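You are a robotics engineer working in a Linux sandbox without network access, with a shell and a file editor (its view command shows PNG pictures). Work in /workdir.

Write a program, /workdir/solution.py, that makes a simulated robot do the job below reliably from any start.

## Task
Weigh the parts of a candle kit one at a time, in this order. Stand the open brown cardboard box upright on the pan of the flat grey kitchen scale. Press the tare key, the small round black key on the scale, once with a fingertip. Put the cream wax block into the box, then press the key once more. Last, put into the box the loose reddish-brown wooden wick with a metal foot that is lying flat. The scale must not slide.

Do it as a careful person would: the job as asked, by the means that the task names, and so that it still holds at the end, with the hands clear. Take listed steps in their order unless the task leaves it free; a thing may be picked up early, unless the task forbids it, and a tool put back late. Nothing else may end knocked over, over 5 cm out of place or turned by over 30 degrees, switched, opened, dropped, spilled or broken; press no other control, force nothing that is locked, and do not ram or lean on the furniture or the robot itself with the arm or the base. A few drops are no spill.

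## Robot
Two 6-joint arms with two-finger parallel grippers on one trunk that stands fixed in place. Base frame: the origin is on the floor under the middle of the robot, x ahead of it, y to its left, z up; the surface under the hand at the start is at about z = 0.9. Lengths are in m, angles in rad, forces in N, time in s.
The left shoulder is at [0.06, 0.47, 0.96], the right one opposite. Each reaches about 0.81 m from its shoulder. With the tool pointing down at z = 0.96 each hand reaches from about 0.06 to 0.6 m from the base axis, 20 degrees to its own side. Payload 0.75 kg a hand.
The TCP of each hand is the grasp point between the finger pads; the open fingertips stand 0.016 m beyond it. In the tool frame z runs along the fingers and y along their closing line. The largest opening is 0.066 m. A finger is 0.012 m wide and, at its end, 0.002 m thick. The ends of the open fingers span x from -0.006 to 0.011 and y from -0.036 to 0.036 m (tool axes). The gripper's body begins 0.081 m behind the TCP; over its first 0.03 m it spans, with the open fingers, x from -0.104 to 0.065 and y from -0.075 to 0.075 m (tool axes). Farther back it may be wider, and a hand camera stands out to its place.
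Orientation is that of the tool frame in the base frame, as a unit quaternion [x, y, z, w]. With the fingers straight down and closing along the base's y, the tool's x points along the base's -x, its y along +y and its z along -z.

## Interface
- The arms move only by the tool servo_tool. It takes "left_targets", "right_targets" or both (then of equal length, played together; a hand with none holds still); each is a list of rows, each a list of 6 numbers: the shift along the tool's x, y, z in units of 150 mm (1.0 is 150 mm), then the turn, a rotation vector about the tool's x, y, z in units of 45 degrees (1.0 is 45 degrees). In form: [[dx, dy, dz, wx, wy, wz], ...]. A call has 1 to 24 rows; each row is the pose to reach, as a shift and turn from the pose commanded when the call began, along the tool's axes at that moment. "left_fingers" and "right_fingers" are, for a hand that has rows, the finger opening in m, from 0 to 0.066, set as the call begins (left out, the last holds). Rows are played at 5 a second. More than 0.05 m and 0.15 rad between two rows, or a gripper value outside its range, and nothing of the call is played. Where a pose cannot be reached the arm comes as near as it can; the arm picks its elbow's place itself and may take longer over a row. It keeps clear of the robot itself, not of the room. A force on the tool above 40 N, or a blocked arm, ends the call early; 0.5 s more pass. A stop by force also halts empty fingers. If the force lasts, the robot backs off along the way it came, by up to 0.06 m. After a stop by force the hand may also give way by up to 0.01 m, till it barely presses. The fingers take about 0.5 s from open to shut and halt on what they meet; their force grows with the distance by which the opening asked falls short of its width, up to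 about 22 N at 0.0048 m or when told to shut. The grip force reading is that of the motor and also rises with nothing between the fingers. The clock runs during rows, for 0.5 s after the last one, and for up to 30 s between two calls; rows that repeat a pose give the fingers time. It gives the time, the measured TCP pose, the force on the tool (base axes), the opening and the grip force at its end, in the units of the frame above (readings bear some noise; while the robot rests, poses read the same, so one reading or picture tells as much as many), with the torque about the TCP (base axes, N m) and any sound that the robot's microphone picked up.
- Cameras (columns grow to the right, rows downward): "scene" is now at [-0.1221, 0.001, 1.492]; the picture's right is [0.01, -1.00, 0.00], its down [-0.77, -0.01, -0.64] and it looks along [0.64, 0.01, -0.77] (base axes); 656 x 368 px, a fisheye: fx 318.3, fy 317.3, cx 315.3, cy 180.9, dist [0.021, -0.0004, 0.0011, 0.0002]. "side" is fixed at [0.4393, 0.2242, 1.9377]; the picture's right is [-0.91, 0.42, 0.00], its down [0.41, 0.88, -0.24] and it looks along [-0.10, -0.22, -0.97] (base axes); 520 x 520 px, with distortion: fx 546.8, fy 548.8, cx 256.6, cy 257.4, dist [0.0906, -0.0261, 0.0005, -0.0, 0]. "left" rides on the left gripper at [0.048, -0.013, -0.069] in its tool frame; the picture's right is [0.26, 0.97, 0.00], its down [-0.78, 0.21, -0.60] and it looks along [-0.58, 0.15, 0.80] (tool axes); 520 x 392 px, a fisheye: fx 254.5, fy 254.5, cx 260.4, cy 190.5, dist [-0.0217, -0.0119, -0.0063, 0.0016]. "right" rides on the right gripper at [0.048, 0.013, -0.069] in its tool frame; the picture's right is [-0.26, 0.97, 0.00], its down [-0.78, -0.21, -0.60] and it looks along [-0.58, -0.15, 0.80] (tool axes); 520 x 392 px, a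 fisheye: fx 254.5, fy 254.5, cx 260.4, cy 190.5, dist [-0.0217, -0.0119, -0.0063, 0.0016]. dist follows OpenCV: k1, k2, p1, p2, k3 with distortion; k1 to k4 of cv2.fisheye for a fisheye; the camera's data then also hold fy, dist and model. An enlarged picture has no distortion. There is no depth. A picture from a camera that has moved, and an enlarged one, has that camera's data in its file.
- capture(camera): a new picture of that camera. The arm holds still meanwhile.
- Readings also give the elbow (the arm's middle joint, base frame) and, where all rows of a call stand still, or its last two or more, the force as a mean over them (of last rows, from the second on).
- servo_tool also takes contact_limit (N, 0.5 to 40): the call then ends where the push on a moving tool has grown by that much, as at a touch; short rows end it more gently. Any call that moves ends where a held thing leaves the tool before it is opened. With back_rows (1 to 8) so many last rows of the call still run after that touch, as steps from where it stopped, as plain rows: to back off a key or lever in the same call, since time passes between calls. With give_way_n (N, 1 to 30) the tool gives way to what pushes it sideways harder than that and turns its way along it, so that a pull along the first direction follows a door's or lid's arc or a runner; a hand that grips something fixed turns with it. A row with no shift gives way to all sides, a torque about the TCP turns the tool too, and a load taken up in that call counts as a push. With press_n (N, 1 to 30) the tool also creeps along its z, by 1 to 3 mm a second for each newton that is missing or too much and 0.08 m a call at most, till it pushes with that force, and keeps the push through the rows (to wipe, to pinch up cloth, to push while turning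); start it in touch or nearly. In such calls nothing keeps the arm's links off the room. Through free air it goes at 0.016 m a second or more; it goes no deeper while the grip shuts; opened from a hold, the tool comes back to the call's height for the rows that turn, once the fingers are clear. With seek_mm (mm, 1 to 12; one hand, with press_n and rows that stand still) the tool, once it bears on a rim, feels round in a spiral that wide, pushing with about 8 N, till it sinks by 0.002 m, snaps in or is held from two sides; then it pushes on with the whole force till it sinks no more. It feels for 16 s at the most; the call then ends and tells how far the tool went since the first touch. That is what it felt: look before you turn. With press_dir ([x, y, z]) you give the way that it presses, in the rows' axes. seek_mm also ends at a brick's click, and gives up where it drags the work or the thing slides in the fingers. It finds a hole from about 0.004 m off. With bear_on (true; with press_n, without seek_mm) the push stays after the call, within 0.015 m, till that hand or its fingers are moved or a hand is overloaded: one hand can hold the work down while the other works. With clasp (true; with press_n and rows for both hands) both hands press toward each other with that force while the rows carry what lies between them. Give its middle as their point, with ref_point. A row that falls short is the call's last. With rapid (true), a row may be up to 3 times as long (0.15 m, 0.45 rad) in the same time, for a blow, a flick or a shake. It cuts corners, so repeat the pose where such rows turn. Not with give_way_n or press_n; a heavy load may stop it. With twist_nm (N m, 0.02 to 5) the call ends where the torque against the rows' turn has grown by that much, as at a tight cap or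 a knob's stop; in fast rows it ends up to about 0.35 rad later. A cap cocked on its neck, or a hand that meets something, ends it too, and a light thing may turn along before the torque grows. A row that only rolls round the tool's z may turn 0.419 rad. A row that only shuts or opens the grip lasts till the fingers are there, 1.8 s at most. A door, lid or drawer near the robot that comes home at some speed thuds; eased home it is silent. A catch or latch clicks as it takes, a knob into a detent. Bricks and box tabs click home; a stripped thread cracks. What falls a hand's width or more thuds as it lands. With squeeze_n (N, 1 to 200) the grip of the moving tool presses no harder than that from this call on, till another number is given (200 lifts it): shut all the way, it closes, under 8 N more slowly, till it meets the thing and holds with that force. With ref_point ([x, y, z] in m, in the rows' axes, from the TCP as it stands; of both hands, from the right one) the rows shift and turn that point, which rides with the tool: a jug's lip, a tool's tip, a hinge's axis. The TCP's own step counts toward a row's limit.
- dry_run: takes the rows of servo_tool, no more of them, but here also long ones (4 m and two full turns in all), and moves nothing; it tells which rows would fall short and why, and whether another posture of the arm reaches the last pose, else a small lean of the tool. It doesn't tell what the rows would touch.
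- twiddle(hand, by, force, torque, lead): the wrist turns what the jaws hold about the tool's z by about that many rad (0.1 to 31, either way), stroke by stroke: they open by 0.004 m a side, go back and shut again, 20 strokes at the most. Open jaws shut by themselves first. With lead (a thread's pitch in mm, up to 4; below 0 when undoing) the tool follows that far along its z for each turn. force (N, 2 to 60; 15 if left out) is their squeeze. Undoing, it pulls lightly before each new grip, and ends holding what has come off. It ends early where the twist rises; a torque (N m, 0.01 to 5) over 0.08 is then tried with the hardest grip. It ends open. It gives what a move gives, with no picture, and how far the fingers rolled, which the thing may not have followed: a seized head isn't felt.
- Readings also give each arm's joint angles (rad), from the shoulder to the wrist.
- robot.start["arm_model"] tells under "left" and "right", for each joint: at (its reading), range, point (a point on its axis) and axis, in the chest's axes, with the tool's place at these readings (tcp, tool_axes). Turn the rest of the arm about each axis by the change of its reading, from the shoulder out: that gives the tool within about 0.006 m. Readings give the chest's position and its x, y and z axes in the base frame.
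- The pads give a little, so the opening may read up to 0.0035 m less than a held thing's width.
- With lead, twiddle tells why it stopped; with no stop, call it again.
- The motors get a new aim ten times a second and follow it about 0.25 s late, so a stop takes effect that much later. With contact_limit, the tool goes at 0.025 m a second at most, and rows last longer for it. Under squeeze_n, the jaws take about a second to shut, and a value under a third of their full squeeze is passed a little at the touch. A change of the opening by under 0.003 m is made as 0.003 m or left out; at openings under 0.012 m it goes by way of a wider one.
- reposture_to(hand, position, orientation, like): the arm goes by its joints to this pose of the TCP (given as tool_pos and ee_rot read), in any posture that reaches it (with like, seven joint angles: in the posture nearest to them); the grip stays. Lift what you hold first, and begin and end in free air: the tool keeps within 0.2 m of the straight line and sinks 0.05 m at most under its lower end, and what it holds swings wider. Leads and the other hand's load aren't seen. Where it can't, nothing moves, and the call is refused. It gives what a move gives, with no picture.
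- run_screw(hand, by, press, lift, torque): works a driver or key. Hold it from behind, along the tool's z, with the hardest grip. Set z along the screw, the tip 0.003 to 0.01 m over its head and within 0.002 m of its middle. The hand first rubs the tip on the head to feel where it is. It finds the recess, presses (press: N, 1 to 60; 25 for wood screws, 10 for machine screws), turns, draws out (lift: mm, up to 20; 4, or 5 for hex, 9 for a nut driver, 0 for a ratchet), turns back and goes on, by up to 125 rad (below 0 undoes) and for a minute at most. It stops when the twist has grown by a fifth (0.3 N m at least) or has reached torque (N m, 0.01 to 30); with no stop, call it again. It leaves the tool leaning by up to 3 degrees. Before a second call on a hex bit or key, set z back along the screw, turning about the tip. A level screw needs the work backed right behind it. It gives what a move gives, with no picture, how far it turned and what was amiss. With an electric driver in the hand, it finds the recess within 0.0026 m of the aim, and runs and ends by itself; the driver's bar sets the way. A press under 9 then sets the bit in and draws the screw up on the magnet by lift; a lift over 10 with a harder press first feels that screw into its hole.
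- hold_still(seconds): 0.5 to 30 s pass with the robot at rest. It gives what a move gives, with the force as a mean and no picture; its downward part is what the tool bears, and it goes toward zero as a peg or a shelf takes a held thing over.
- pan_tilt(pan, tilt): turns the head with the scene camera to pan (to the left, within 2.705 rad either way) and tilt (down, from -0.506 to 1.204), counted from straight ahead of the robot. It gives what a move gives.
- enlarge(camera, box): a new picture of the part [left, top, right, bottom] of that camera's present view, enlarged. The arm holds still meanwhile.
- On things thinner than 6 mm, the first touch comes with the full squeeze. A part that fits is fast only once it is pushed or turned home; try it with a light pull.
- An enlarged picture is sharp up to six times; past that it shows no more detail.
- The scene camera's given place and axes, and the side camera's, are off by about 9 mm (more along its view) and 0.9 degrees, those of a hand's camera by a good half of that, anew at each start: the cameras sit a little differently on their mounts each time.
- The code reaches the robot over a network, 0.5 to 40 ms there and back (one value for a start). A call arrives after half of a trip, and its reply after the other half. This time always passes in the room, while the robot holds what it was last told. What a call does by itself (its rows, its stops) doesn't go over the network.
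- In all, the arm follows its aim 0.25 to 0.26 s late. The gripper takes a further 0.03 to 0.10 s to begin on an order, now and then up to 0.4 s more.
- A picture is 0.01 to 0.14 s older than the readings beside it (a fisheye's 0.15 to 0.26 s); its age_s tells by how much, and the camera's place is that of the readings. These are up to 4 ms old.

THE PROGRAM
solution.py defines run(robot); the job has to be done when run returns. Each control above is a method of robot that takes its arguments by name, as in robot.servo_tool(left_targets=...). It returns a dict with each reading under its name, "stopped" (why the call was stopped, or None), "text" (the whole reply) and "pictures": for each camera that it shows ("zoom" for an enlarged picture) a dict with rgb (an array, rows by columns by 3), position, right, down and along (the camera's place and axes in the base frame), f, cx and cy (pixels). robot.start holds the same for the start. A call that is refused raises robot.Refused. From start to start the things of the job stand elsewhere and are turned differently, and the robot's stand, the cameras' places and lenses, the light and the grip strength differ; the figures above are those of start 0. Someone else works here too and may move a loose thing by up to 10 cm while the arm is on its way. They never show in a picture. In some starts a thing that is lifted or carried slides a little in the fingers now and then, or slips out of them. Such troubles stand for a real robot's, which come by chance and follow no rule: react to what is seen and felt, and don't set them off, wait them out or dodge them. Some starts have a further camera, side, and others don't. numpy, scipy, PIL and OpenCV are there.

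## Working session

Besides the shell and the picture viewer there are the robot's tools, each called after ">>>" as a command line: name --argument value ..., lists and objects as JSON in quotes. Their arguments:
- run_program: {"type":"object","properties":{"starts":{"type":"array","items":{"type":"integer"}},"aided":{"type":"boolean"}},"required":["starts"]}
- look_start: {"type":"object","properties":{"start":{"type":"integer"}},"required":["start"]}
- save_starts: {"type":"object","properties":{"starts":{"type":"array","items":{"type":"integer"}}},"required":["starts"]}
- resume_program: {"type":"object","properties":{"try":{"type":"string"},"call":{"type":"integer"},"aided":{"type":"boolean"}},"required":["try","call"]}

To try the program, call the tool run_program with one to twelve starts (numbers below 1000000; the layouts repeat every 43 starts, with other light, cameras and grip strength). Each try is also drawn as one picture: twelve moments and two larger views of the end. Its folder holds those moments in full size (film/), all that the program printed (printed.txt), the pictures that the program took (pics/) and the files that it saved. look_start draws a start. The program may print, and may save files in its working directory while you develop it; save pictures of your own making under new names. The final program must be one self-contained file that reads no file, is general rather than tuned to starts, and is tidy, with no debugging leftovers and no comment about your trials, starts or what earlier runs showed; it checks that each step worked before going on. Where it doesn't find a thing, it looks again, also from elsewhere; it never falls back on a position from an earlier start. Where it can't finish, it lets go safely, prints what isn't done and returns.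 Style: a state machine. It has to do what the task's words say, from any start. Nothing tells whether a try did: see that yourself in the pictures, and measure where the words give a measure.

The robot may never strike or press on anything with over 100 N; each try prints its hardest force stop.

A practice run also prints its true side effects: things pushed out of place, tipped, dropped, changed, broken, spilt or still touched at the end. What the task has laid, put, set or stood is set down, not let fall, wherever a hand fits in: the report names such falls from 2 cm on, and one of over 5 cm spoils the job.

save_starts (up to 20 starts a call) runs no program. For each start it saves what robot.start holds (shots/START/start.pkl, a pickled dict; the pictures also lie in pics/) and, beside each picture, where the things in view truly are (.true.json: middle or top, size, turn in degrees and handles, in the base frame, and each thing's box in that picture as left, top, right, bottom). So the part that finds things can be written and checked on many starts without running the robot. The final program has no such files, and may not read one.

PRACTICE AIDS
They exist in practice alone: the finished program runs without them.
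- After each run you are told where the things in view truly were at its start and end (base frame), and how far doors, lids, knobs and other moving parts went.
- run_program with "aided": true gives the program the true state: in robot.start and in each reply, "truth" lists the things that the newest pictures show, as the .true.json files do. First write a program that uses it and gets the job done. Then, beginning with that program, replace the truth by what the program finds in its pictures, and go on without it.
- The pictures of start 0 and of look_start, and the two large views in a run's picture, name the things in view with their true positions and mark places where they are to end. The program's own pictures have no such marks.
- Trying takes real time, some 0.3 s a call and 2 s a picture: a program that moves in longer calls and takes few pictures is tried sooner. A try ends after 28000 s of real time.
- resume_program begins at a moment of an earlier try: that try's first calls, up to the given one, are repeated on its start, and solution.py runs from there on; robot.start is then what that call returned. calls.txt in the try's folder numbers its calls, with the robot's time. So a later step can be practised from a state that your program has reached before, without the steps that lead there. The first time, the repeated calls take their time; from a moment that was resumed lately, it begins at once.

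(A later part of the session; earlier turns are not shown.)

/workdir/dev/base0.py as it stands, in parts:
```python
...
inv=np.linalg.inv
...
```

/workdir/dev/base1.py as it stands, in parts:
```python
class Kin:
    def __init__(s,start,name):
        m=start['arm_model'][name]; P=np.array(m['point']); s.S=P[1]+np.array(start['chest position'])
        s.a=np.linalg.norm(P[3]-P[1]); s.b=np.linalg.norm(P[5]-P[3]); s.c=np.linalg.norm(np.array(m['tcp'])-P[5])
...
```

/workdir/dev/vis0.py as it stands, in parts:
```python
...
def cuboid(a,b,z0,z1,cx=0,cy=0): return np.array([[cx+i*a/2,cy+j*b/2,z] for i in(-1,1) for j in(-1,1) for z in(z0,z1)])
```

```bash
cd /workdir
cat > dev/p1_geometry.py <<'E'
"""Weigh a candle kit: box on the scale, tare, wax into the box, tare, wick into the box.

The job is a state machine (class Job). Below it are
  - a map that holds the things' poses and the errors of the cameras and arms, fitted to outlines in pictures,
  - a planner that searches for hand poses that are in reach and clear of the things,
  - a driver that plays joint paths and makes up for the joints' friction.
Poses are 4 x 4 matrices, or stacks of them; lengths are in m and angles in rad.
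"""
import math

import cv2
import numpy as np
from numpy.linalg import inv, norm
from scipy.ndimage import map_coordinates
from scipy.spatial.transform import Rotation

# ---------------------------------------------------------------- sizes of the things and of the hand

TABLE = 0.9
BOX_SIDE, BOX_HEIGHT, BOX_WALL = 0.125, 0.09, 0.0025
SCALE_SIZE = np.array([0.17, 0.22, 0.018])
PAN_MIDDLE, PAN_SIZE = np.array([0.0, 0.018, 0.018]), np.array([0.146, 0.14])
KEY_TOP, KEY_RADIUS = np.array([0.055, -0.086, 0.021]), 0.009
DISPLAY_MIDDLE, DISPLAY_SIZE = np.array([0.0, -0.086, 0.018]), np.array([0.06, 0.024])
WAX_SIZE = np.array([0.07, 0.05, 0.028])
WICK_LENGTH, WICK_WIDTH, WICK_THICKNESS = 0.127, 0.013, 0.0015
FOOT_SIZE = np.array([0.004, 0.019, 0.015])

OPEN = 0.066
FINGERTIP = np.array([0.0036, 0.0, 0.016])
PINCH = np.array([0.003, 0.0, 0.010])
# Cross-sections of a finger: z, then its span in x, then its span in y counted from the pad.
FINGER_SECTIONS = np.array([[16, -1.3, 8.6, 0, 1.65], [-15, -12.1, 14.8, 2.9, 15.1], [-27, -18.5, 19.5, 4, 21],
                            [-37, -23, 23.5, 5, 25], [-48, -28, 27, 6, 26.5], [-57, -21, 22, 6, 26.5],
                            [-72, -21, 21, 6, 26.5]]) / 1000


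# ---------------------------------------------------------------- geometry

def shift(x=0.0, y=0.0, z=0.0):
    x, y, z = np.broadcast_arrays(x, y, z)
    pose = np.tile(np.eye(4), x.shape + (1, 1))
    pose[..., 0, 3], pose[..., 1, 3], pose[..., 2, 3] = x, y, z
    return pose


def turn(axis, angle):
    angle = np.asarray(angle, float)
    i, j = {"x": (1, 2), "y": (2, 0), "z": (0, 1)}[axis]
    pose = np.tile(np.eye(4), angle.shape + (1, 1))
    pose[..., i, i] = pose[..., j, j] = np.cos(angle)
    pose[..., j, i], pose[..., i, j] = np.sin(angle), -np.sin(angle)
    return pose


def make_pose(rotation, position):
    pose = np.eye(4)
    pose[:3, :3], pose[:3, 3] = rotation, position
    return pose


def nudge(six):
    """The pose of a shift and a rotation vector."""
    return make_pose(cv2.Rodrigues(np.array(six[3:], float))[0], six[:3])


def six_of(pose):
    return np.r_[pose[:3, 3], Rotation.from_matrix(pose[:3, :3]).as_rotvec()]


def moved(pose, by):
    """The pose shifted along the base's axes."""
    by = np.asarray(by, float)
    return shift(by[..., 0], by[..., 1], by[..., 2]) @ pose


def apply(pose, points):
    return np.asarray(points) @ np.swapaxes(pose[..., :3, :3], -1, -2) + (
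        pose[..., None, :3, 3] if pose.ndim > 2 else pose[:3, 3])


def unit(vectors):
    return vectors / (norm(vectors, axis=-1, keepdims=True) + 1e-12)


def over(value, limit=0.0):
    return np.maximum(value - limit, 0.0)


def heading(pose):
    return math.atan2(pose[1, 0], pose[0, 0])


def wrap(angle, period=2 * math.pi):
    return (angle + period / 2) % period - period / 2


DOWN = turn("y", math.pi)


def leaning(azimuth, tilt, roll):
    """A tool that points down, leans out towards the azimuth, and has turned about the vertical by roll."""
    return turn("z", azimuth) @ turn("y", -tilt) @ turn("z", roll - azimuth) @ DOWN


def slant(azimuth, tilt):
    """The upward direction that leans back from the azimuth by tilt."""
    return np.stack([-np.sin(tilt) * np.cos(azimuth), -np.sin(tilt) * np.sin(azimuth), np.cos(tilt)], -1)


def corners(size, middle=(0, 0, 0)):
    signs = np.array([[i, j, k] for i in (-1, 1) for j in (-1, 1) for k in (-1, 1)])
    return signs * np.asarray(size) / 2 + middle


def frame_points(size, middle=(0, 0, 0), spacing=0.008):
    """Points along the twelve edges of a cuboid."""
    ends = corners(size, middle)
    pairs = [(a, a | bit) for a in range(8) for bit in (1, 2, 4) if not a & bit]
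    lines = [np.linspace(ends[a], ends[b], 2 + int(norm(ends[a] - ends[b]) / spacing)) for a, b in pairs]
    return np.unique(np.concatenate(lines).round(5), axis=0)


def finger_corners(opening, side, depths):
    x0, x1, y0, y1 = (np.interp(-np.asarray(depths), -FINGER_SECTIONS[:, 0], FINGER_SECTIONS[:, k]) for k in range(1, 5))
    return np.array([[x[n], side * (opening / 2 + y[n]), z] for n, z in enumerate(depths)
                     for x in (x0, x1) for y in (y0, y1)])


def finger_points(opening):
    return np.concatenate([finger_corners(opening, side, np.arange(0.016, -0.073, -0.008)) for side in (-1, 1)])


def body_points(camera_side):
    """The rail, the hand camera with its stalk, the wrist and the bracket opposite the camera."""
    camera = np.array([0.053, 0.013 * camera_side, -0.082])
    bracket = shift(-0.088, 0, -0.117) @ turn("y", 0.42)
    return np.concatenate([
        frame_points([0.044, 0.152, 0.025], [0, 0, -0.0845]),
        camera + 0.013 * np.r_[np.eye(3), -np.eye(3), unit(corners([1, 1, 1]))],
        np.linspace([0.022, 0, -0.085], camera, 5),
        frame_points([0.06, 0.058, 0.1], [-0.009, 0, -0.15], 0.02),
        apply(bracket, frame_points([0.05, 0.048, 0.028], spacing=0.012)),
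        np.linspace([-0.04, 0, -0.105], [-0.064, 0, -0.11], 4)])


BOX_POINTS = frame_points([BOX_SIDE, BOX_SIDE, BOX_HEIGHT], [0, 0, BOX_HEIGHT / 2], 0.02)
WAX_POINTS = frame_points(WAX_SIZE - 0.001, spacing=0.012)
FOOT_MIDDLE = np.array([(FOOT_SIZE[0] - WICK_LENGTH) / 2, 0, 0])
WICK_POINTS = np.r_[frame_points([WICK_LENGTH, WICK_WIDTH, 0], spacing=0.014), corners(FOOT_SIZE, FOOT_MIDDLE)]
POINTS = {"box": BOX_POINTS, "wax": WAX_POINTS, "wick": WICK_POINTS}


def cuboid_distance(points, size, middle=(0, 0, 0)):
    x, y, z = (np.abs(points[..., k] - np.float32(middle[k])) - np.float32(size[k] / 2) for k in range(3))
    return np.sqrt(over(x) ** 2 + over(y) ** 2 + over(z) ** 2) + np.minimum(np.maximum(np.maximum(x, y), z), 0)


def wall_distance(points):
    across = np.abs(np.maximum(np.abs(points[..., 0]), np.abs(points[..., 1])) - (BOX_SIDE - BOX_WALL) / 2) - BOX_WALL / 2
    up = np.abs(points[..., 2] - BOX_HEIGHT / 2) - BOX_HEIGHT / 2
    return np.sqrt(over(across) ** 2 + over(up) ** 2) + np.minimum(np.maximum(across, up), 0)


DISTANCE = {
    "box": wall_distance,
    "scale": lambda points: cuboid_distance(points, SCALE_SIZE, [0, 0, SCALE_SIZE[2] / 2]),
    "wax": lambda points: cuboid_distance(points, WAX_SIZE),
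    "wick": lambda points: cuboid_distance(points, [WICK_LENGTH, FOOT_SIZE[1], 0.008]),
}


def clearance(poses, points, things):
    """The least distance from points that ride on each pose to the things, given as {name: pose}."""
    least = np.full(poses.shape[:-2], 1.0)
    for name, pose in things.items():
        local = apply((inv(pose) @ poses).astype(np.float32), np.asarray(points, np.float32))
        least = np.minimum(least, DISTANCE[name](local).min(-1))
    return least


def lowest(poses, points):
    return (poses[..., 2, :3] @ points.T).min(-1) + poses[..., 2, 3]


class Kinematics:
    """One arm. Its angles: azimuth, upper arm from the vertical, elbow bend, forearm roll, wrist pitch, tool roll."""
    LOW = np.array([-2.0, -1.2, 0.0, -1.9, 0.3, -2.85])
    HIGH = np.array([2.0, 1.37, 2.7, 1.9, 2.12, 2.85])

    def __init__(self, start, side):
        model = start["arm_model"][side]
        points = np.array(model["point"])
        self.shoulder = np.array(start["chest position"]) + points[1] @ np.array(start["chest axes"])
        self.upper, self.fore = norm(points[3] - points[1]), norm(points[5] - points[3])
        self.hand = norm(np.array(model["tcp"]) - points[5])

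    def forward(self, q):
        q = np.moveaxis(np.asarray(q), -1, 0)
        return (shift(*self.shoulder) @ turn("z", q[0]) @ turn("y", q[1]) @ shift(z=self.upper) @ turn("y", q[2])
                @ shift(z=self.fore) @ turn("z", q[3]) @ turn("y", q[4]) @ turn("z", q[5]) @ shift(z=self.hand))

    def wrist(self, pose):
        return pose[..., :3, 3] - self.hand * pose[..., :3, 2] - self.shoulder

    def inverse(self, pose):
        wrist = self.wrist(pose)
        a, b = self.upper, self.fore
        azimuth = np.arctan2(wrist[..., 1], wrist[..., 0])
        bend = np.arccos(np.clip(((wrist ** 2).sum(-1) - a * a - b * b) / (2 * a * b), -1, 0.99))
        upper = (np.arctan2(np.hypot(wrist[..., 0], wrist[..., 1]), wrist[..., 2])
                 - np.arctan2(b * np.sin(bend), a + b * np.cos(bend)))
        rest = turn("y", -upper - bend) @ turn("z", -azimuth) @ pose
        return np.stack([azimuth, upper, bend, np.arctan2(rest[..., 1, 2], rest[..., 0, 2]),
                         np.arccos(np.clip(rest[..., 2, 2], -1, 1)), np.arctan2(rest[..., 2, 1], -rest[..., 2, 0])], -1)

    def spare_reach(self, pose):
        return self.upper + self.fore - norm(self.wrist(pose), axis=-1)
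E
cat > dev/p4_planner.py <<'E'


# ---------------------------------------------------------------- planning

IMPOSSIBLE = 100.0


def search(cost, ranges, rng, draws=5000):
    """Random draws within the ranges, then hill climbing from the best of them. Returns parameters and cost."""
    low, high = np.array(ranges, float).T
    seeds = rng.uniform(low, high, (draws, len(low)))
    scores = cost(seeds.T)
    for keep, rounds, step in ((60, 6, 0.08), (20, 10, 0.04), (6, 12, 0.015), (2, 8, 0.006)):
        best = np.argsort(scores)[:keep]
        seeds, scores = seeds[best], scores[best]
        for _ in range(rounds):
            shape = (keep, 480 // keep if keep > 6 else 50, len(low))
            jumps = rng.normal(size=shape) * (rng.random(shape) < 0.5) * rng.uniform(0.2, 1.5, shape[:2] + (1,))
            trials = np.clip(seeds[:, None] + jumps * step * (high - low), low, high)
            results = cost(trials.reshape(-1, len(low)).T).reshape(shape[:2])
            pick = results.argmin(1)
            better = results[range(keep), pick] < scores
            seeds[better], scores[better] = trials[range(keep), pick][better], results[range(keep), pick][better]
    best = scores.argmin()
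    return seeds[best], scores[best]


def tightness(gap, wanted=0.010, least=0.002):
    """The cost of a gap: none from the wanted width on, prohibitive below the least."""
    return 4 * (np.minimum(over(wanted - gap), wanted) / (wanted - least)) ** 2 + (gap < least) * (
        IMPOSSIBLE + 5000 * (least - gap))


class Stroke:
    """A working pose of the tool, and the straight way out of it."""

    def __init__(self, pose, out):
        self.pose, self.out = pose, out

    def at(self, share):
        return moved(self.pose, self.out * share)

    def along(self, *shares):
        return np.stack([self.at(share) for share in shares])


class Plan:
    def __init__(self, arm, cost, **parts):
        self.arm, self.cost = arm, cost
        self.__dict__.update(parts)


class Planner:
    """Finds strokes for one arm among the things, given as {name: pose}."""

    def __init__(self, arm, things):
        self.arm, self.things = arm, things
        self.rng = np.random.default_rng(0)

    def others(self, *names):
        return {name: pose for name, pose in self.things.items() if name not in names}

    def bearing(self, position):
        return math.atan2(*(position - self.arm.chain.shoulder)[1::-1])

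    def solve(self, build, ranges):
        """The cheapest plan. build(parameters) gives the cost and the plan's parts, for one set or for many."""
        best, cost = search(lambda p: build(p)[0], ranges, self.rng)
        return Plan(self.arm, float(cost), **build(best)[1])

    def effort(self, poses):
        """The cost of poses (stacked along the first axis) for coming near the ends of the arm's reach."""
        chain = self.arm.chain
        q, spare = self.arm.angles_for(poses), self.arm.spare_reach(poses)
        beyond = over(0.009 - spare) + 0.1 * (over(q - chain.HIGH) + over(chain.LOW - q)).sum(-1)
        beyond = beyond.max(0) + 0.1 * over(np.ptp(q[..., 5], axis=0), 3.0)
        return (np.minimum(over(0.022 - spare), 0.013).max(0) / 0.012) ** 2 + (beyond > 0) * (IMPOSSIBLE + 5000 * beyond)

    def crowding(self, poses, opening, things, wanted=0.012):
        """The cost of poses (stacked along the first axis) for bringing the hand near the things or the table."""
        body = self.arm.body
        gap = np.minimum(clearance(poses, finger_points(opening), things), clearance(poses, body, things) - 0.002)
        return tightness(gap.min(0), wanted) + tightness(lowest(poses, body).min(0) - TABLE, 0.03, 0.012)

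    # -- the box

    def box_goal(self):
        """Where the box is to stand: squarely on the pan, as far from the key as the pan allows."""
        room = (PAN_SIZE - BOX_SIDE) / 2 - 0.003
        return self.things["scale"] @ shift(*PAN_MIDDLE) @ shift(-room[0] / 2, room[1])

    def move_box(self):
        """A grip on one wall of the box, which serves both where it stands and on the pan."""
        box, goal = self.things["box"], self.box_goal()

        def build(p):
            wall, quarter, flip, along, tilt, lean_from, lean_to = p
            grip = (turn("z", np.floor(wall) * math.pi / 2) @ shift(along, (BOX_SIDE - BOX_WALL) / 2, BOX_HEIGHT - 0.02)
                    @ turn("y", tilt) @ turn("z", np.floor(flip) * math.pi) @ DOWN @ shift(*-PINCH))
            end = goal @ turn("z", np.floor(quarter) * math.pi / 2)
            take = Stroke(box @ grip, 0.06 * slant(self.bearing(box[:3, 3]), lean_from))
            put = Stroke(end @ grip, 0.055 * slant(self.bearing(goal[:3, 3]), lean_to))
            cost = self.effort(take.along(0, 1)) + self.effort(put.along(0, 1))
            cost += tightness(clearance(grip, self.arm.body, {"box": np.eye(4)}), 0.015, 0.005)
            cost += tightness(clearance(grip, finger_points(0.03), {"box": np.eye(4)}), 0.01, 0.004)
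            cost += (along / 0.03) ** 2 + (tilt / 0.7) ** 2 + 2 * (lean_from ** 2 + lean_to ** 2)
            cost += 0.3 * np.abs(self.arm.angles_for(take.pose) - self.arm.angles_for(put.pose))[..., 5]
            return cost, dict(grip=grip, take=take, put=put)

        return self.solve(build, [(0, 3.99), (0, 3.99), (0, 1.99), (-0.04, 0.04), (-0.95, 0.95), (0, 0.6), (0, 0.6)])

    # -- the key

    def press_key(self):
        """Shut fingers, with their lowest corner on the middle of the key."""
        key = apply(self.things["scale"], KEY_TOP)
        tip = np.concatenate([finger_corners(0.0, side, [FINGERTIP[2]]) for side in (-1, 1)])
        bearing = self.bearing(key)

        def build(p):
            azimuth, tilt, roll, way, lean = p
            pose = leaning(bearing + azimuth, tilt, bearing + roll)
            ends = apply(pose, tip)
            weights = np.exp(-(ends[..., 2:] - ends[..., 2:].min(-2, keepdims=True)) / 0.001)
            pose = moved(pose, key - (ends * weights).sum(-2) / weights.sum(-2))
            stroke = Stroke(moved(pose, [0, 0, 0.008]), 0.085 * slant(bearing + way, lean))
            poses = np.concatenate([moved(pose, [0, 0, -0.004])[None], stroke.along(0, 0.3, 0.6, 1)])
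            cost = self.effort(poses) + self.crowding(poses, 0.0, self.others("scale"), 0.016)
            cost += tightness(clearance(pose, self.arm.body, {"scale": self.things["scale"]}), 0.02, 0.008)
            cost += tightness(self.arm.forearm_clearance(pose, self.things["box"]), 0.02, 0.005)
            cost += self.hidden(stroke.at(0.25), key, 0.0) + (tilt / 0.7) ** 2 + 0.3 * lean ** 2 + 0.02 * roll ** 2
            return cost, dict(press=stroke, on_key=pose)

        return self.solve(build, [(-2, 2), (0, 1.05), (-3.1, 3.1), (-2, 2), (0, 1.0)])

    def hidden(self, poses, point, opening):
        """The cost of a point being out of the hand camera's sight: off its picture, or behind fingers or box."""
        eyes = poses @ self.arm.camera
        seen = apply(inv(eyes), np.asarray(point)[None])[..., 0, :]
        right, down = np.arctan2(seen[..., 0], seen[..., 2]), np.arctan2(seen[..., 1], seen[..., 2])
        off = over(np.abs(right), 0.6) + over(-down, 0.58) + over(down, -0.26 if opening < 0.03 else -0.15)
        line = np.linspace(eyes[..., :3, 3], np.broadcast_to(point, eyes.shape[:-2] + (3,)), 20)[:-1]
        box = apply(inv(self.things["box"]), line)
        blocked = over(0.006 - cuboid_distance(box, [BOX_SIDE, BOX_SIDE, BOX_HEIGHT], [0, 0, BOX_HEIGHT / 2]).min(0))
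        return np.minimum(10 * off + 300 * blocked, 3.0)

    # -- the wax and the wick

    GRIP_RANGES = {"wax": [(0, 1.99), (-0.018, 0.018), (-0.9, 0.9), (-0.3, 0.3)],
                   "wick": [(0, 1.99), (-0.048, -0.015), (-0.9, 0.9), (-0.02, 0.02)]}
    TAKE_OPENING = {"wax": OPEN, "wick": 0.036}
    HELD_OPENING = {"wax": WAX_SIZE[1] + 0.004, "wick": WICK_WIDTH + 0.008}

    def take(self, name, pose, p):
        """A grip across a lying thing. Returns its cost, its stroke, and the tool's pose in the held thing's frame."""
        flip, along, tilt, bank = p
        level = shift(*pose[:3, 3]) @ turn("z", lying_heading(name, pose))
        spot = level @ shift(along, 0, 0.001)
        tool = turn("y", tilt) @ turn("z", np.floor(flip) * math.pi) @ DOWN @ shift(*-PINCH)
        grasp = spot @ turn("x", bank) @ tool
        floor = lowest(pose, POINTS[name]) + (0.004 if name == "wax" else 0.0)
        rise = floor - lowest(grasp, finger_points(self.TAKE_OPENING[name]))
        rise = over(rise) if name == "wax" else rise
        grasp = moved(grasp, rise[..., None] * [0, 0, 1])
        stroke = Stroke(grasp, 0.06 * unit([0, 0, 0.5] - grasp[..., :3, 2]))
        poses = stroke.along(0, 0.5, 1)
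        cost = self.effort(poses) + self.crowding(poses, self.TAKE_OPENING[name], self.others(name), 0.008)
        cost += (bank / 0.13) ** 2 + (tilt / 0.9) ** 2 + 0.05 * np.abs(self.arm.angles_for(grasp)[..., 5])
        cost += (along / 0.02) ** 2 if name == "wax" else ((along + 0.045) / 0.03) ** 2
        return cost, stroke, inv(pose) @ spot @ shift(z=rise * 0.5 if name == "wax" else rise) @ tool

    PUT_RANGES = {"wax": [(-0.03, 0.03), (-0.03, 0.03), (0, 0.035), (-3.2, 3.2), (-0.9, 0.9), (-0.5, 0.5), (0, 0.7)],
                  "wick": [(-0.02, 0.02), (-0.02, 0.02), (0, 0.04), (-3.2, 3.2), (-0.8, 0.8), (-0.8, 0.8), (0, 0.7)]}

    def put_in(self, name, grip, p):
        """A release in the box. Returns its cost, its stroke and how far the thing's middle sinks after it."""
        x, y, gap, yaw, slope, bank, lean = p
        box, points = self.things["box"], POINTS[name]
        attitude = turn("z", yaw) @ turn("y", slope) @ turn("x", bank)
        thing = box @ shift(x, y, BOX_WALL - lowest(attitude, points)) @ attitude
        floor = box[2, 3] + BOX_WALL
        rest = floor + (WAX_SIZE[2] / 2 if name == "wax" else 0.004)
        if name == "wick" and "wax" in self.things:
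            top = -lowest(turn("x", math.pi) @ self.things["wax"], WAX_POINTS)
            placed = apply(thing, points)
            beside = DISTANCE["wax"](apply(inv(self.things["wax"]), placed * [1, 1, 0] + [0, 0, self.things["wax"][2, 3]]))
            rise = (over(top - placed[..., 2]) * (beside < 0.004)).max(-1)
            thing = moved(thing, rise[..., None] * [0, 0, 1])
            middle = np.abs(points[:, 0] + 0.01) < 0.012
            rest = rest + (top - rest) * np.clip(0.6 - beside[..., middle].min(-1) / 0.02, 0, 1)
        thing = moved(thing, gap[..., None] * [0, 0, 1])
        fall = thing[..., 2, 3] - rest
        direction = slant(self.bearing(box[:3, 3]), lean)
        rise = over(box[2, 3] + BOX_HEIGHT + 0.015 - lowest(thing, points))
        stroke = Stroke(thing @ grip, direction * (rise / direction[..., 2])[..., None])
        poses = stroke.along(0, 0.2, 0.45, 0.7, 1)
        obstacles = {key: self.things[key] for key in ("box", "wax") if key != name and key in self.things}
        cost = self.effort(poses[[0, -1]]) + self.crowding(poses[:4], self.HELD_OPENING[name], obstacles, 0.009)
        cost += tightness(clearance(poses[:4] @ inv(grip), points, {"box": box}).min(0), 0.009)
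        cost += 2 * (fall / 0.02) ** 2 + 3 * over(fall, 0.016) / 0.005 + (fall > 0.042) * IMPOSSIBLE
        cost += (x * x + y * y) / 0.03 ** 2 + (bank / 0.6) ** 2 + 0.5 * (slope / 0.8) ** 2
        return cost, stroke, fall

    def move_into_box(self, name):
        def build(p):
            take_cost, take, grip = self.take(name, self.things[name], p[:4])
            put_cost, put, fall = self.put_in(name, grip, p[4:])
            return take_cost + put_cost, dict(take=take, grip=grip, put=put, fall=fall, tc=take_cost, pc=put_cost, p=p)

        return self.solve(build, self.GRIP_RANGES[name] + self.PUT_RANGES[name])


def lying_heading(name, pose):
    return heading(pose)
E
cat > tmp/plan_test.py <<'E'
import sys,json,glob,pickle,time
for f in('p1_geometry','p4_planner'): exec(open(f'dev/{f}.py').read())
np.set_printoptions(precision=2,suppress=True,linewidth=200)
class A:
    def __init__(s,st,side):
        s.side=side; s.chain=Kinematics(st,side); s.body=body_points(-1 if side=='left' else 1)
        p=st['pictures'][side]; s.camera=inv(make_pose(Rotation.from_quat(st[side+'_ee_rot']).as_matrix(),st[side+'_tool_pos']))@make_pose(np.column_stack([p['right'],p['down'],p['along']]),p['position'])
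    def angles_for(s,T): return s.chain.inverse(T)
    def spare_reach(s,T): return s.chain.spare_reach(T)
    def forearm_clearance(s,T,box):
        q=s.angles_for(T); q0=q[...,0]; e=s.chain.shoulder+s.chain.upper*np.stack([np.sin(q[...,1])*np.cos(q0),np.sin(q[...,1])*np.sin(q0),np.cos(q[...,1])],-1)
        return wall_distance(apply(inv(box),np.linspace(s.chain.wrist(T)+s.chain.shoulder,e,12))).min(0)-.04
def truth(s):
    th={}
    for f in glob.glob(f'shots/{s}/pics/*.true.json'):
        for t in json.load(open(f))['things']: th[t['name']]=t
    g=lambda n,z,dy=0: shift(*th[n]['centre'][:2],z)@turn('z',math.radians(th[n]['yaw']+dy))
    return dict(box=g('open gift box',.9),scale=g('kitchen scale',.9),wax=g('wax block',.914),wick=g('spare wooden wick',.904,90)@turn('y',.053))
def tilt(T): return math.degrees(math.acos(-T[2,2]))
if __name__=='__main__':
  what=sys.argv[1]
  for s in map(int,sys.argv[2:]):
    st=pickle.load(open(f'shots/{s}/start.pkl','rb')); th=truth(s); arms=[A(st,h) for h in('left','right')]; t=time.time(); out=f'{s:2d}'
    goal=Planner(arms[0],th).box_goal()
    for a in arms:
        if what=='box':
            p=Planner(a,th).move_box(); out+=f' | box {a.side[0]} {p.cost:5.1f} t{tilt(p.take.pose):3.0f}'
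            t2=dict(th,box=goal); p=Planner(a,t2).press_key(); c=min(clearance(p.on_key,finger_points(0),{'box':goal}),clearance(p.on_key,a.body,{'box':goal})); out+=f' key {p.cost:5.1f} t{tilt(p.on_key):3.0f} c{c*1000:3.0f}'
        else:
            t2=dict(th,box=goal)
            if what=='wick': t2['wax']=goal@shift(z=.0165)
            p=Planner(a,t2).move_into_box(what); c=clearance(p.put.along(0,.2,.45),np.r_[finger_points(Planner.HELD_OPENING[what]),a.body],{'box':goal}).min()
            out+=f' | {a.side[0]} take {p.tc:4.0f} t{tilt(p.take.pose):3.0f} b{math.degrees(p.p[3]):3.0f} put {p.pc:4.0f} t{tilt(p.put.pose):3.0f} sl{math.degrees(p.p[8]):3.0f} fall{p.fall*1000:3.0f} c{c*1000:3.0f}'
    print(out,f'{time.time()-t:.1f}s',flush=True)
E
export OMP_NUM_THREADS=1 OPENBLAS_NUM_THREADS=1; (python3 tmp/plan_test.py box $(seq 0 42) > tmp/o1.txt 2>&1 &  python3 tmp/plan_test.py wax $(seq 0 42) > tmp/o2.txt 2>&1; wait); cat tmp/o1.txt tmp/o2.txt
```

```text
 0 | box l   1.5 t 38 key   0.7 t 33 c 21 | box r 458.3 t 54 key   0.0 t  4 c 16 8.9s
 1 | box l   0.1 t  7 key   0.2 t 14 c 16 | box r 365.1 t 54 key   0.0 t  3 c 16 9.1s
 2 | box l   0.4 t 23 key   0.6 t 29 c 16 | box r   2.9 t 53 key 119.1 t 46 c  1 7.1s
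 3 | box l 112.8 t 54 key   1.3 t 46 c 29 | box r   3.3 t 53 key   0.2 t 14 c 21 7.4s
 4 | box l   0.5 t 22 key   0.1 t 10 c 16 | box r 111.8 t 54 key   0.0 t  6 c 16 8.1s
 5 | box l   0.6 t 25 key   0.2 t 16 c 21 | box r 254.8 t 54 key   0.0 t  6 c 16 8.1s
 6 | box l   0.8 t 31 key   0.4 t 22 c 16 | box r   0.6 t 25 key   1.6 t 30 c 13 7.3s
 7 | box l 491.5 t 54 key 512.8 t 60 c  5 | box r   0.0 t  3 key   3.3 t 20 c  8 7.8s
 8 | box l   1.6 t 44 key   0.6 t 29 c 29 | box r 115.4 t 54 key   0.1 t  9 c 16 7.4s
 9 | box l   0.3 t  8 key   0.7 t 30 c 15 | box r 535.4 t 54 key   4.3 t 40 c  6 7.5s
10 | box l   1.0 t 35 key   1.8 t 53 c 15 | box r 532.2 t 54 key 120.3 t 49 c -1 7.8s
11 | box l   0.9 t 32 key   0.6 t 30 c 18 | box r 361.6 t 54 key   0.0 t  3 c 16 8.4s
12 | box l   1.0 t 35 key   0.2 t 15 c 20 | box r 377.9 t 54 key   0.2 t 13 c 16 8.2s
13 | box l   0.5 t 25 key 127.7 t 54 c  0 | box r 373.6 t 54 key   0.0 t  6 c 16 6.8s
14 | box l 112.1 t 52 key   1.3 t 45 c 24 | box r 111.9 t 54 key   0.0 t  3 c 16 7.1s
15 | box l   0.1 t  2 key   0.3 t 21 c 18 | box r 447.9 t 54 key   1.0 t 38 c 17 7.4s
16 | box l   0.1 t  6 key   0.0 t  3 c 16 | box r 479.5 t 54 key   1.6 t 44 c 13 7.4s
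17 | box l   2.0 t 46 key   0.3 t 19 c 17 | box r 111.7 t 54 key 365.4 t 60 c -1 7.2s
18 | box l   0.8 t 28 key   0.4 t 23 c 19 | box r 402.1 t 54 key   0.0 t  3 c 16 7.7s
19 | box l   0.9 t 34 key   1.0 t 40 c 18 | box r   2.7 t 53 key   0.0 t  3 c 16 8.3s
20 | box l 911.2 t 54 key 1535.6 t 60 c -1 | box r   0.5 t 21 key   0.3 t 18 c 16 7.2s
21 | box l   2.9 t 53 key   7.8 t 59 c  5 | box r   2.0 t 50 key   0.3 t 13 c 15 7.5s
22 | box l   1.8 t 40 key   0.4 t 22 c 21 | box r 138.8 t 54 key   0.0 t  5 c 16 7.4s
23 | box l   1.5 t 39 key   1.8 t 54 c 15 | box r 139.9 t 54 key 887.1 t 55 c -1 7.9s
24 | box l   0.8 t 25 key   0.2 t 16 c 19 | box r 117.8 t 54 key   0.0 t  5 c 16 6.2s
25 | box l   0.3 t 19 key   0.2 t 16 c 16 | box r 370.8 t 54 key   0.0 t  3 c 16 5.4s
26 | box l 111.8 t 54 key   1.8 t 53 c 18 | box r   0.9 t 32 key   0.0 t  3 c 16 6.7s
27 | box l   0.1 t 10 key   0.4 t 22 c 17 | box r 254.9 t 54 key   2.9 t 37 c  9 6.8s
28 | box l   0.4 t 19 key   0.2 t 12 c 16 | box r 344.5 t 54 key   0.0 t  3 c 16 5.2s
29 | box l   0.8 t 28 key   0.4 t 24 c 19 | box r   3.0 t 53 key   0.0 t  3 c 16 6.9s
30 | box l 111.8 t 54 key   1.2 t 42 c 35 | box r   2.8 t 53 key   0.0 t  4 c 16 7.3s
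31 | box l   2.0 t 48 key   0.9 t 37 c 27 | box r   1.3 t 38 key   0.0 t  3 c 16 5.9s
32 | box l   0.3 t 19 key 121.4 t 47 c -0 | box r 471.1 t 54 key   0.3 t 17 c 21 7.4s
33 | box l   3.4 t 54 key   1.1 t 41 c 31 | box r   1.3 t 38 key   0.0 t  3 c 16 7.4s
34 | box l   0.1 t  8 key   0.5 t 22 c 15 | box r 532.1 t 54 key 240.8 t 60 c  0 7.1s
35 | box l   0.2 t  7 key   0.7 t 29 c 15 | box r 517.3 t 54 key 297.5 t 60 c  0 6.8s
36 | box l   0.9 t 33 key   0.6 t 29 c 19 | box r   0.5 t 20 key   0.0 t  3 c 16 7.7s
37 | box l   0.8 t 31 key   0.3 t 20 c 20 | box r 412.1 t 54 key   0.0 t  4 c 16 8.2s
38 | box l   0.9 t 35 key   0.9 t 36 c 18 | box r   1.0 t 34 key   0.0 t  3 c 16 7.6s
39 | box l   0.1 t  7 key   0.7 t 31 c 16 | box r 398.9 t 54 key 131.1 t 59 c  0 7.8s
40 | box l   1.2 t 35 key   3.2 t 60 c 16 | box r 443.2 t 54 key 394.4 t 60 c -0 7.8s
41 | box l 111.1 t 54 key   1.0 t 38 c 40 | box r 650.2 t 54 key   0.1 t  9 c 16 7.9s
42 | box l   0.8 t 31 key   2.7 t 59 c 16 | box r 368.0 t 54 key   7.2 t 42 c  4 7.8s
 0 | l take  766 t 52 b  3 put    9 t 71 sl-19 fall 13 c  2 | r take    1 t 16 b  6 put   21 t 34 sl 49 fall 33 c  2 6.6s
 1 | l take  867 t 51 b-17 put    5 t 26 sl 24 fall 18 c  6 | r take    1 t 34 b  0 put    2 t 16 sl 19 fall 15 c  6 5.4s
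 2 | l take  877 t 51 b 15 put   12 t 28 sl 24 fall 28 c  8 | r take    0 t 10 b  2 put    2 t 28 sl 18 fall 15 c  6 5.5s
 3 | l take  870 t 54 b-17 put  122 t 67 sl 15 fall 16 c -0 | r take    2 t 38 b -5 put  117 t 49 sl -9 fall 11 c  0 5.7s
 4 | l take 1037 t 42 b 17 put    5 t 25 sl 16 fall 20 c  6 | r take    1 t 46 b -4 put    5 t 46 sl  0 fall 15 c  3 5.7s
 5 | l take  645 t 53 b 17 put  114 t 53 sl -2 fall  5 c  1 | r take    1 t 30 b -2 put    7 t 43 sl 11 fall 17 c  2 5.7s
 6 | l take  795 t 54 b 17 put    8 t 54 sl -2 fall 19 c  2 | r take    0 t 15 b  0 put    1 t  8 sl -8 fall  4 c  6 6.2s
 7 | l take 2029 t 47 b 17 put  308 t 78 sl-30 fall 40 c -1 | r take    0 t  5 b  0 put    1 t  6 sl  0 fall  6 c  6 5.5s
 8 | l take  609 t 53 b-17 put   18 t 57 sl -6 fall 30 c  2 | r take    3 t 32 b 12 put  119 t 44 sl -8 fall 15 c -0 6.1s
 9 | l take  926 t 50 b 17 put    2 t 30 sl-18 fall 14 c  6 | r take    1 t 35 b -1 put    1 t 19 sl-16 fall 11 c  6 5.5s
10 | l take 1165 t 54 b 17 put   11 t 57 sl -5 fall 23 c  2 | r take    1 t 35 b  5 put    2 t 16 sl-20 fall 16 c  6 5.7s
11 | l take  751 t 52 b  8 put   14 t 52 sl -0 fall 27 c  2 | r take    6 t 31 b-16 put    2 t 21 sl  6 fall 13 c  6 5.5s
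12 | l take 1455 t 36 b 17 put   14 t 43 sl 10 fall 29 c  5 | r take    2 t 51 b -8 put    4 t 51 sl  0 fall 13 c  3 5.3s
13 | l take  598 t 53 b 17 put    8 t 49 sl -3 fall 20 c  2 | r take    2 t 27 b -9 put    3 t 16 sl-17 fall 15 c  6 5.6s
14 | l take 1092 t 54 b-17 put  121 t 64 sl 12 fall 21 c  0 | r take    2 t 35 b -8 put    8 t 34 sl  0 fall 21 c  4 5.7s
15 | l take  263 t 54 b 17 put    2 t 31 sl-20 fall 14 c  6 | r take    0 t 14 b -0 put    1 t 15 sl  0 fall 10 c  6 5.6s
16 | l take  421 t 54 b-17 put    4 t 18 sl 34 fall 18 c  7 | r take    1 t 37 b  1 put    5 t 43 sl -5 fall 11 c  2 6.1s
17 | l take  778 t 54 b 17 put  120 t 50 sl -2 fall 24 c  1 | r take    2 t 33 b -7 put  113 t 73 sl 40 fall 24 c  2 5.8s
18 | l take 1059 t 47 b 17 put   13 t 29 sl-16 fall 28 c  6 | r take    0 t 21 b -0 put    3 t 19 sl -3 fall 16 c  5 5.8s
19 | l take 1063 t 54 b-17 put  112 t 50 sl  1 fall 11 c  1 | r take    1 t 38 b  0 put    2 t 22 sl 17 fall 15 c  6 4.9s
20 | l take 1756 t 54 b 17 put  609 t 74 sl-22 fall 14 c -0 | r take    0 t  5 b  3 put    2 t 22 sl-25 fall 13 c  5 6.2s
21 | l take  922 t 54 b 17 put  119 t 63 sl 10 fall 23 c  1 | r take    1 t 26 b -2 put    1 t 19 sl -7 fall  8 c  6 5.7s
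22 | l take  998 t 46 b-17 put    7 t 52 sl  7 fall 18 c  2 | r take    1 t 32 b -5 put    3 t 28 sl  4 fall 16 c  5 5.8s
23 | l take  780 t 54 b-17 put  111 t 54 sl  0 fall 13 c  1 | r take    7 t 44 b-17 put   13 t 71 sl-30 fall 24 c  2 5.3s
24 | l take  432 t 54 b 17 put    7 t 29 sl-24 fall 22 c  7 | r take    3 t 32 b-10 put    8 t 71 sl 41 fall 19 c  3 4.8s
25 | l take  923 t 29 b 17 put    2 t 21 sl -3 fall 12 c  5 | r take    0 t 25 b  2 put    7 t 32 sl  7 fall 20 c  4 6.1s
26 | l take 1049 t 54 b 17 put  121 t 62 sl-10 fall 17 c -0 | r take    7 t 18 b 17 put    8 t 30 sl 23 fall 23 c  6 5.4s
27 | l take  484 t 54 b 17 put    4 t 54 sl -2 fall  9 c  3 | r take    4 t 15 b 13 put    1 t  6 sl-14 fall  8 c  6 5.7s
28 | l take  589 t 54 b 17 put    4 t 29 sl-24 fall 16 c  5 | r take    0 t 20 b  0 put    2 t 21 sl -1 fall 14 c  6 5.9s
29 | l take 1048 t 54 b-17 put   15 t 36 sl-17 fall 30 c  6 | r take  157 t 35 b-17 put    3 t 24 sl  7 fall 16 c  5 5.5s
30 | l take  745 t 54 b 17 put  118 t 56 sl  3 fall 13 c  0 | r take    2 t 21 b-10 put    9 t 60 sl 42 fall 20 c  3 5.7s
31 | l take  822 t 54 b-17 put  120 t 71 sl 18 fall 16 c -0 | r take    0 t 18 b -2 put    2 t 24 sl -6 fall 14 c  5 5.7s
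32 | l take 1081 t 41 b 17 put    3 t 19 sl 22 fall 16 c  5 | r take    1 t 34 b -2 put    9 t 51 sl 15 fall 21 c  3 5.5s
33 | l take  945 t 54 b 17 put  116 t 57 sl -5 fall  8 c  0 | r take    0 t 14 b  1 put    3 t 17 sl  2 fall 16 c  5 5.2s
34 | l take  475 t 54 b 17 put    2 t 29 sl-23 fall 15 c  7 | r take    0 t 25 b  0 put    5 t 42 sl 17 fall 14 c  3 5.2s
35 | l take  631 t 54 b-17 put    2 t 24 sl-28 fall 16 c  6 | r take  168 t 21 b-17 put   30 t 38 sl 50 fall 42 c  3 4.6s
36 | l take  773 t 52 b  3 put    5 t 51 sl  0 fall 16 c  3 | r take    0 t  9 b -1 put    2 t 12 sl -1 fall 13 c  6 5.5s
37 | l take 1138 t 54 b 17 put    4 t 62 sl-10 fall 14 c  3 | r take  268 t 41 b 17 put  117 t 34 sl -7 fall 27 c  2 4.4s
38 | l take 1196 t 53 b-17 put    6 t 51 sl -0 fall 18 c  3 | r take    0 t  5 b -1 put    1 t  3 sl  2 fall  1 c  6 5.6s
39 | l take  132 t 54 b-17 put    9 t 15 sl-36 fall 25 c  8 | r take    1 t  4 b -4 put   11 t 31 sl-30 fall 25 c  5 5.4s
40 | l take 1180 t 30 b 17 put  109 t 48 sl 19 fall 17 c  2 | r take    3 t 24 b 12 put    7 t 50 sl 29 fall 15 c  2 5.3s
41 | l take 1324 t 29 b 17 put  133 t 60 sl-36 fall 33 c -0 | r take    2 t 48 b -8 put  113 t 51 sl  0 fall 22 c  2 5.1s
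42 | l take  882 t 54 b-17 put    5 t 55 sl -2 fall 14 c  2 | r take    1 t  6 b -1 put    2 t 24 sl 30 fall 15 c  7 5.6s
```

```bash
cd /workdir && ls -la . dev tmp | head -100
```

```text
.:
total 56
drwxr-xr-x  8 agent agent 4096 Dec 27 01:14 .
drwxr-xr-x 22 root  root  4096 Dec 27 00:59 ..
drwxr-xr-x  2 agent agent 4096 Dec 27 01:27 dev
-rw-r--r--  1 agent agent  258 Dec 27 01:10 m.py
-rw-r--r--  1 agent agent  745 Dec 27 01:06 montage.py
drwxr-xr-x  2 agent agent 4096 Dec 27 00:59 pics
drwxr-xr-x  6 agent agent 4096 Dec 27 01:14 runs
drwxr-xr-x 62 agent agent 4096 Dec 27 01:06 shots
-rw-r--r--  1 agent agent 5812 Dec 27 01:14 solution.py
drwxr-xr-x  3 agent agent 4096 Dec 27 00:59 start0
-rw-r--r--  1 agent agent 1077 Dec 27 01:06 survey.py
drwxr-xr-x  2 agent agent 4096 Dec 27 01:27 tmp

dev:
total 48
drwxr-xr-x 2 agent agent  4096 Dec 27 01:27 .
drwxr-xr-x 8 agent agent  4096 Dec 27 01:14 ..
-rw-r--r-- 1 agent agent  1867 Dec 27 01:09 base0.py
-rw-r--r-- 1 agent agent  2120 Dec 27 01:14 base1.py
-rw-r--r-- 1 agent agent  9095 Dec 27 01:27 p1_geometry.py
-rw-r--r-- 1 agent agent 11816 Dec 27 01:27 p4_planner.py
-rw-r--r-- 1 agent agent  1547 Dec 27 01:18 vis0.py
-rw-r--r-- 1 agent agent  2309 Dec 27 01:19 vis1.py

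tmp:
total 12152
drwxr-xr-x 2 agent agent    4096 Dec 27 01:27 .
drwxr-xr-x 8 agent agent    4096 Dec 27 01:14 ..
-rw-r--r-- 1 agent agent     602 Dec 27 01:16 a.py
-rw-r--r-- 1 agent agent     953 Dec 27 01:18 b.py
-rw-r--r-- 1 agent agent    2854 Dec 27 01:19 c.py
-rw-r--r-- 1 agent agent    1496 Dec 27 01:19 d.py
-rw-r--r-- 1 agent agent     951 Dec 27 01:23 e.py
-rw-r--r-- 1 agent agent   37063 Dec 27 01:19 err.pkl
-rw-r--r-- 1 agent agent    4096 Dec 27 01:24 f.py
-rw-r--r-- 1 agent agent    1542 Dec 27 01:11 grid.py
-rw-r--r-- 1 agent agent 1932151 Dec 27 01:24 m.png
-rw-r--r-- 1 agent agent 2693760 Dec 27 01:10 m1.png
-rw-r--r-- 1 agent agent 3404064 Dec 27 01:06 m2.png
-rw-r--r-- 1 agent agent 1478434 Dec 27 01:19 m_005_start2.png
-rw-r--r-- 1 agent agent 1434153 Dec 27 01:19 m_005_start36.png
-rw-r--r-- 1 agent agent 1393046 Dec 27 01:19 m_005_start6.png
-rw-r--r-- 1 agent agent    3699 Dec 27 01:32 o1.txt
-rw-r--r-- 1 agent agent    5246 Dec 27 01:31 o2.txt
-rw-r--r-- 1 agent agent    2514 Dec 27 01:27 plan_test.py
```

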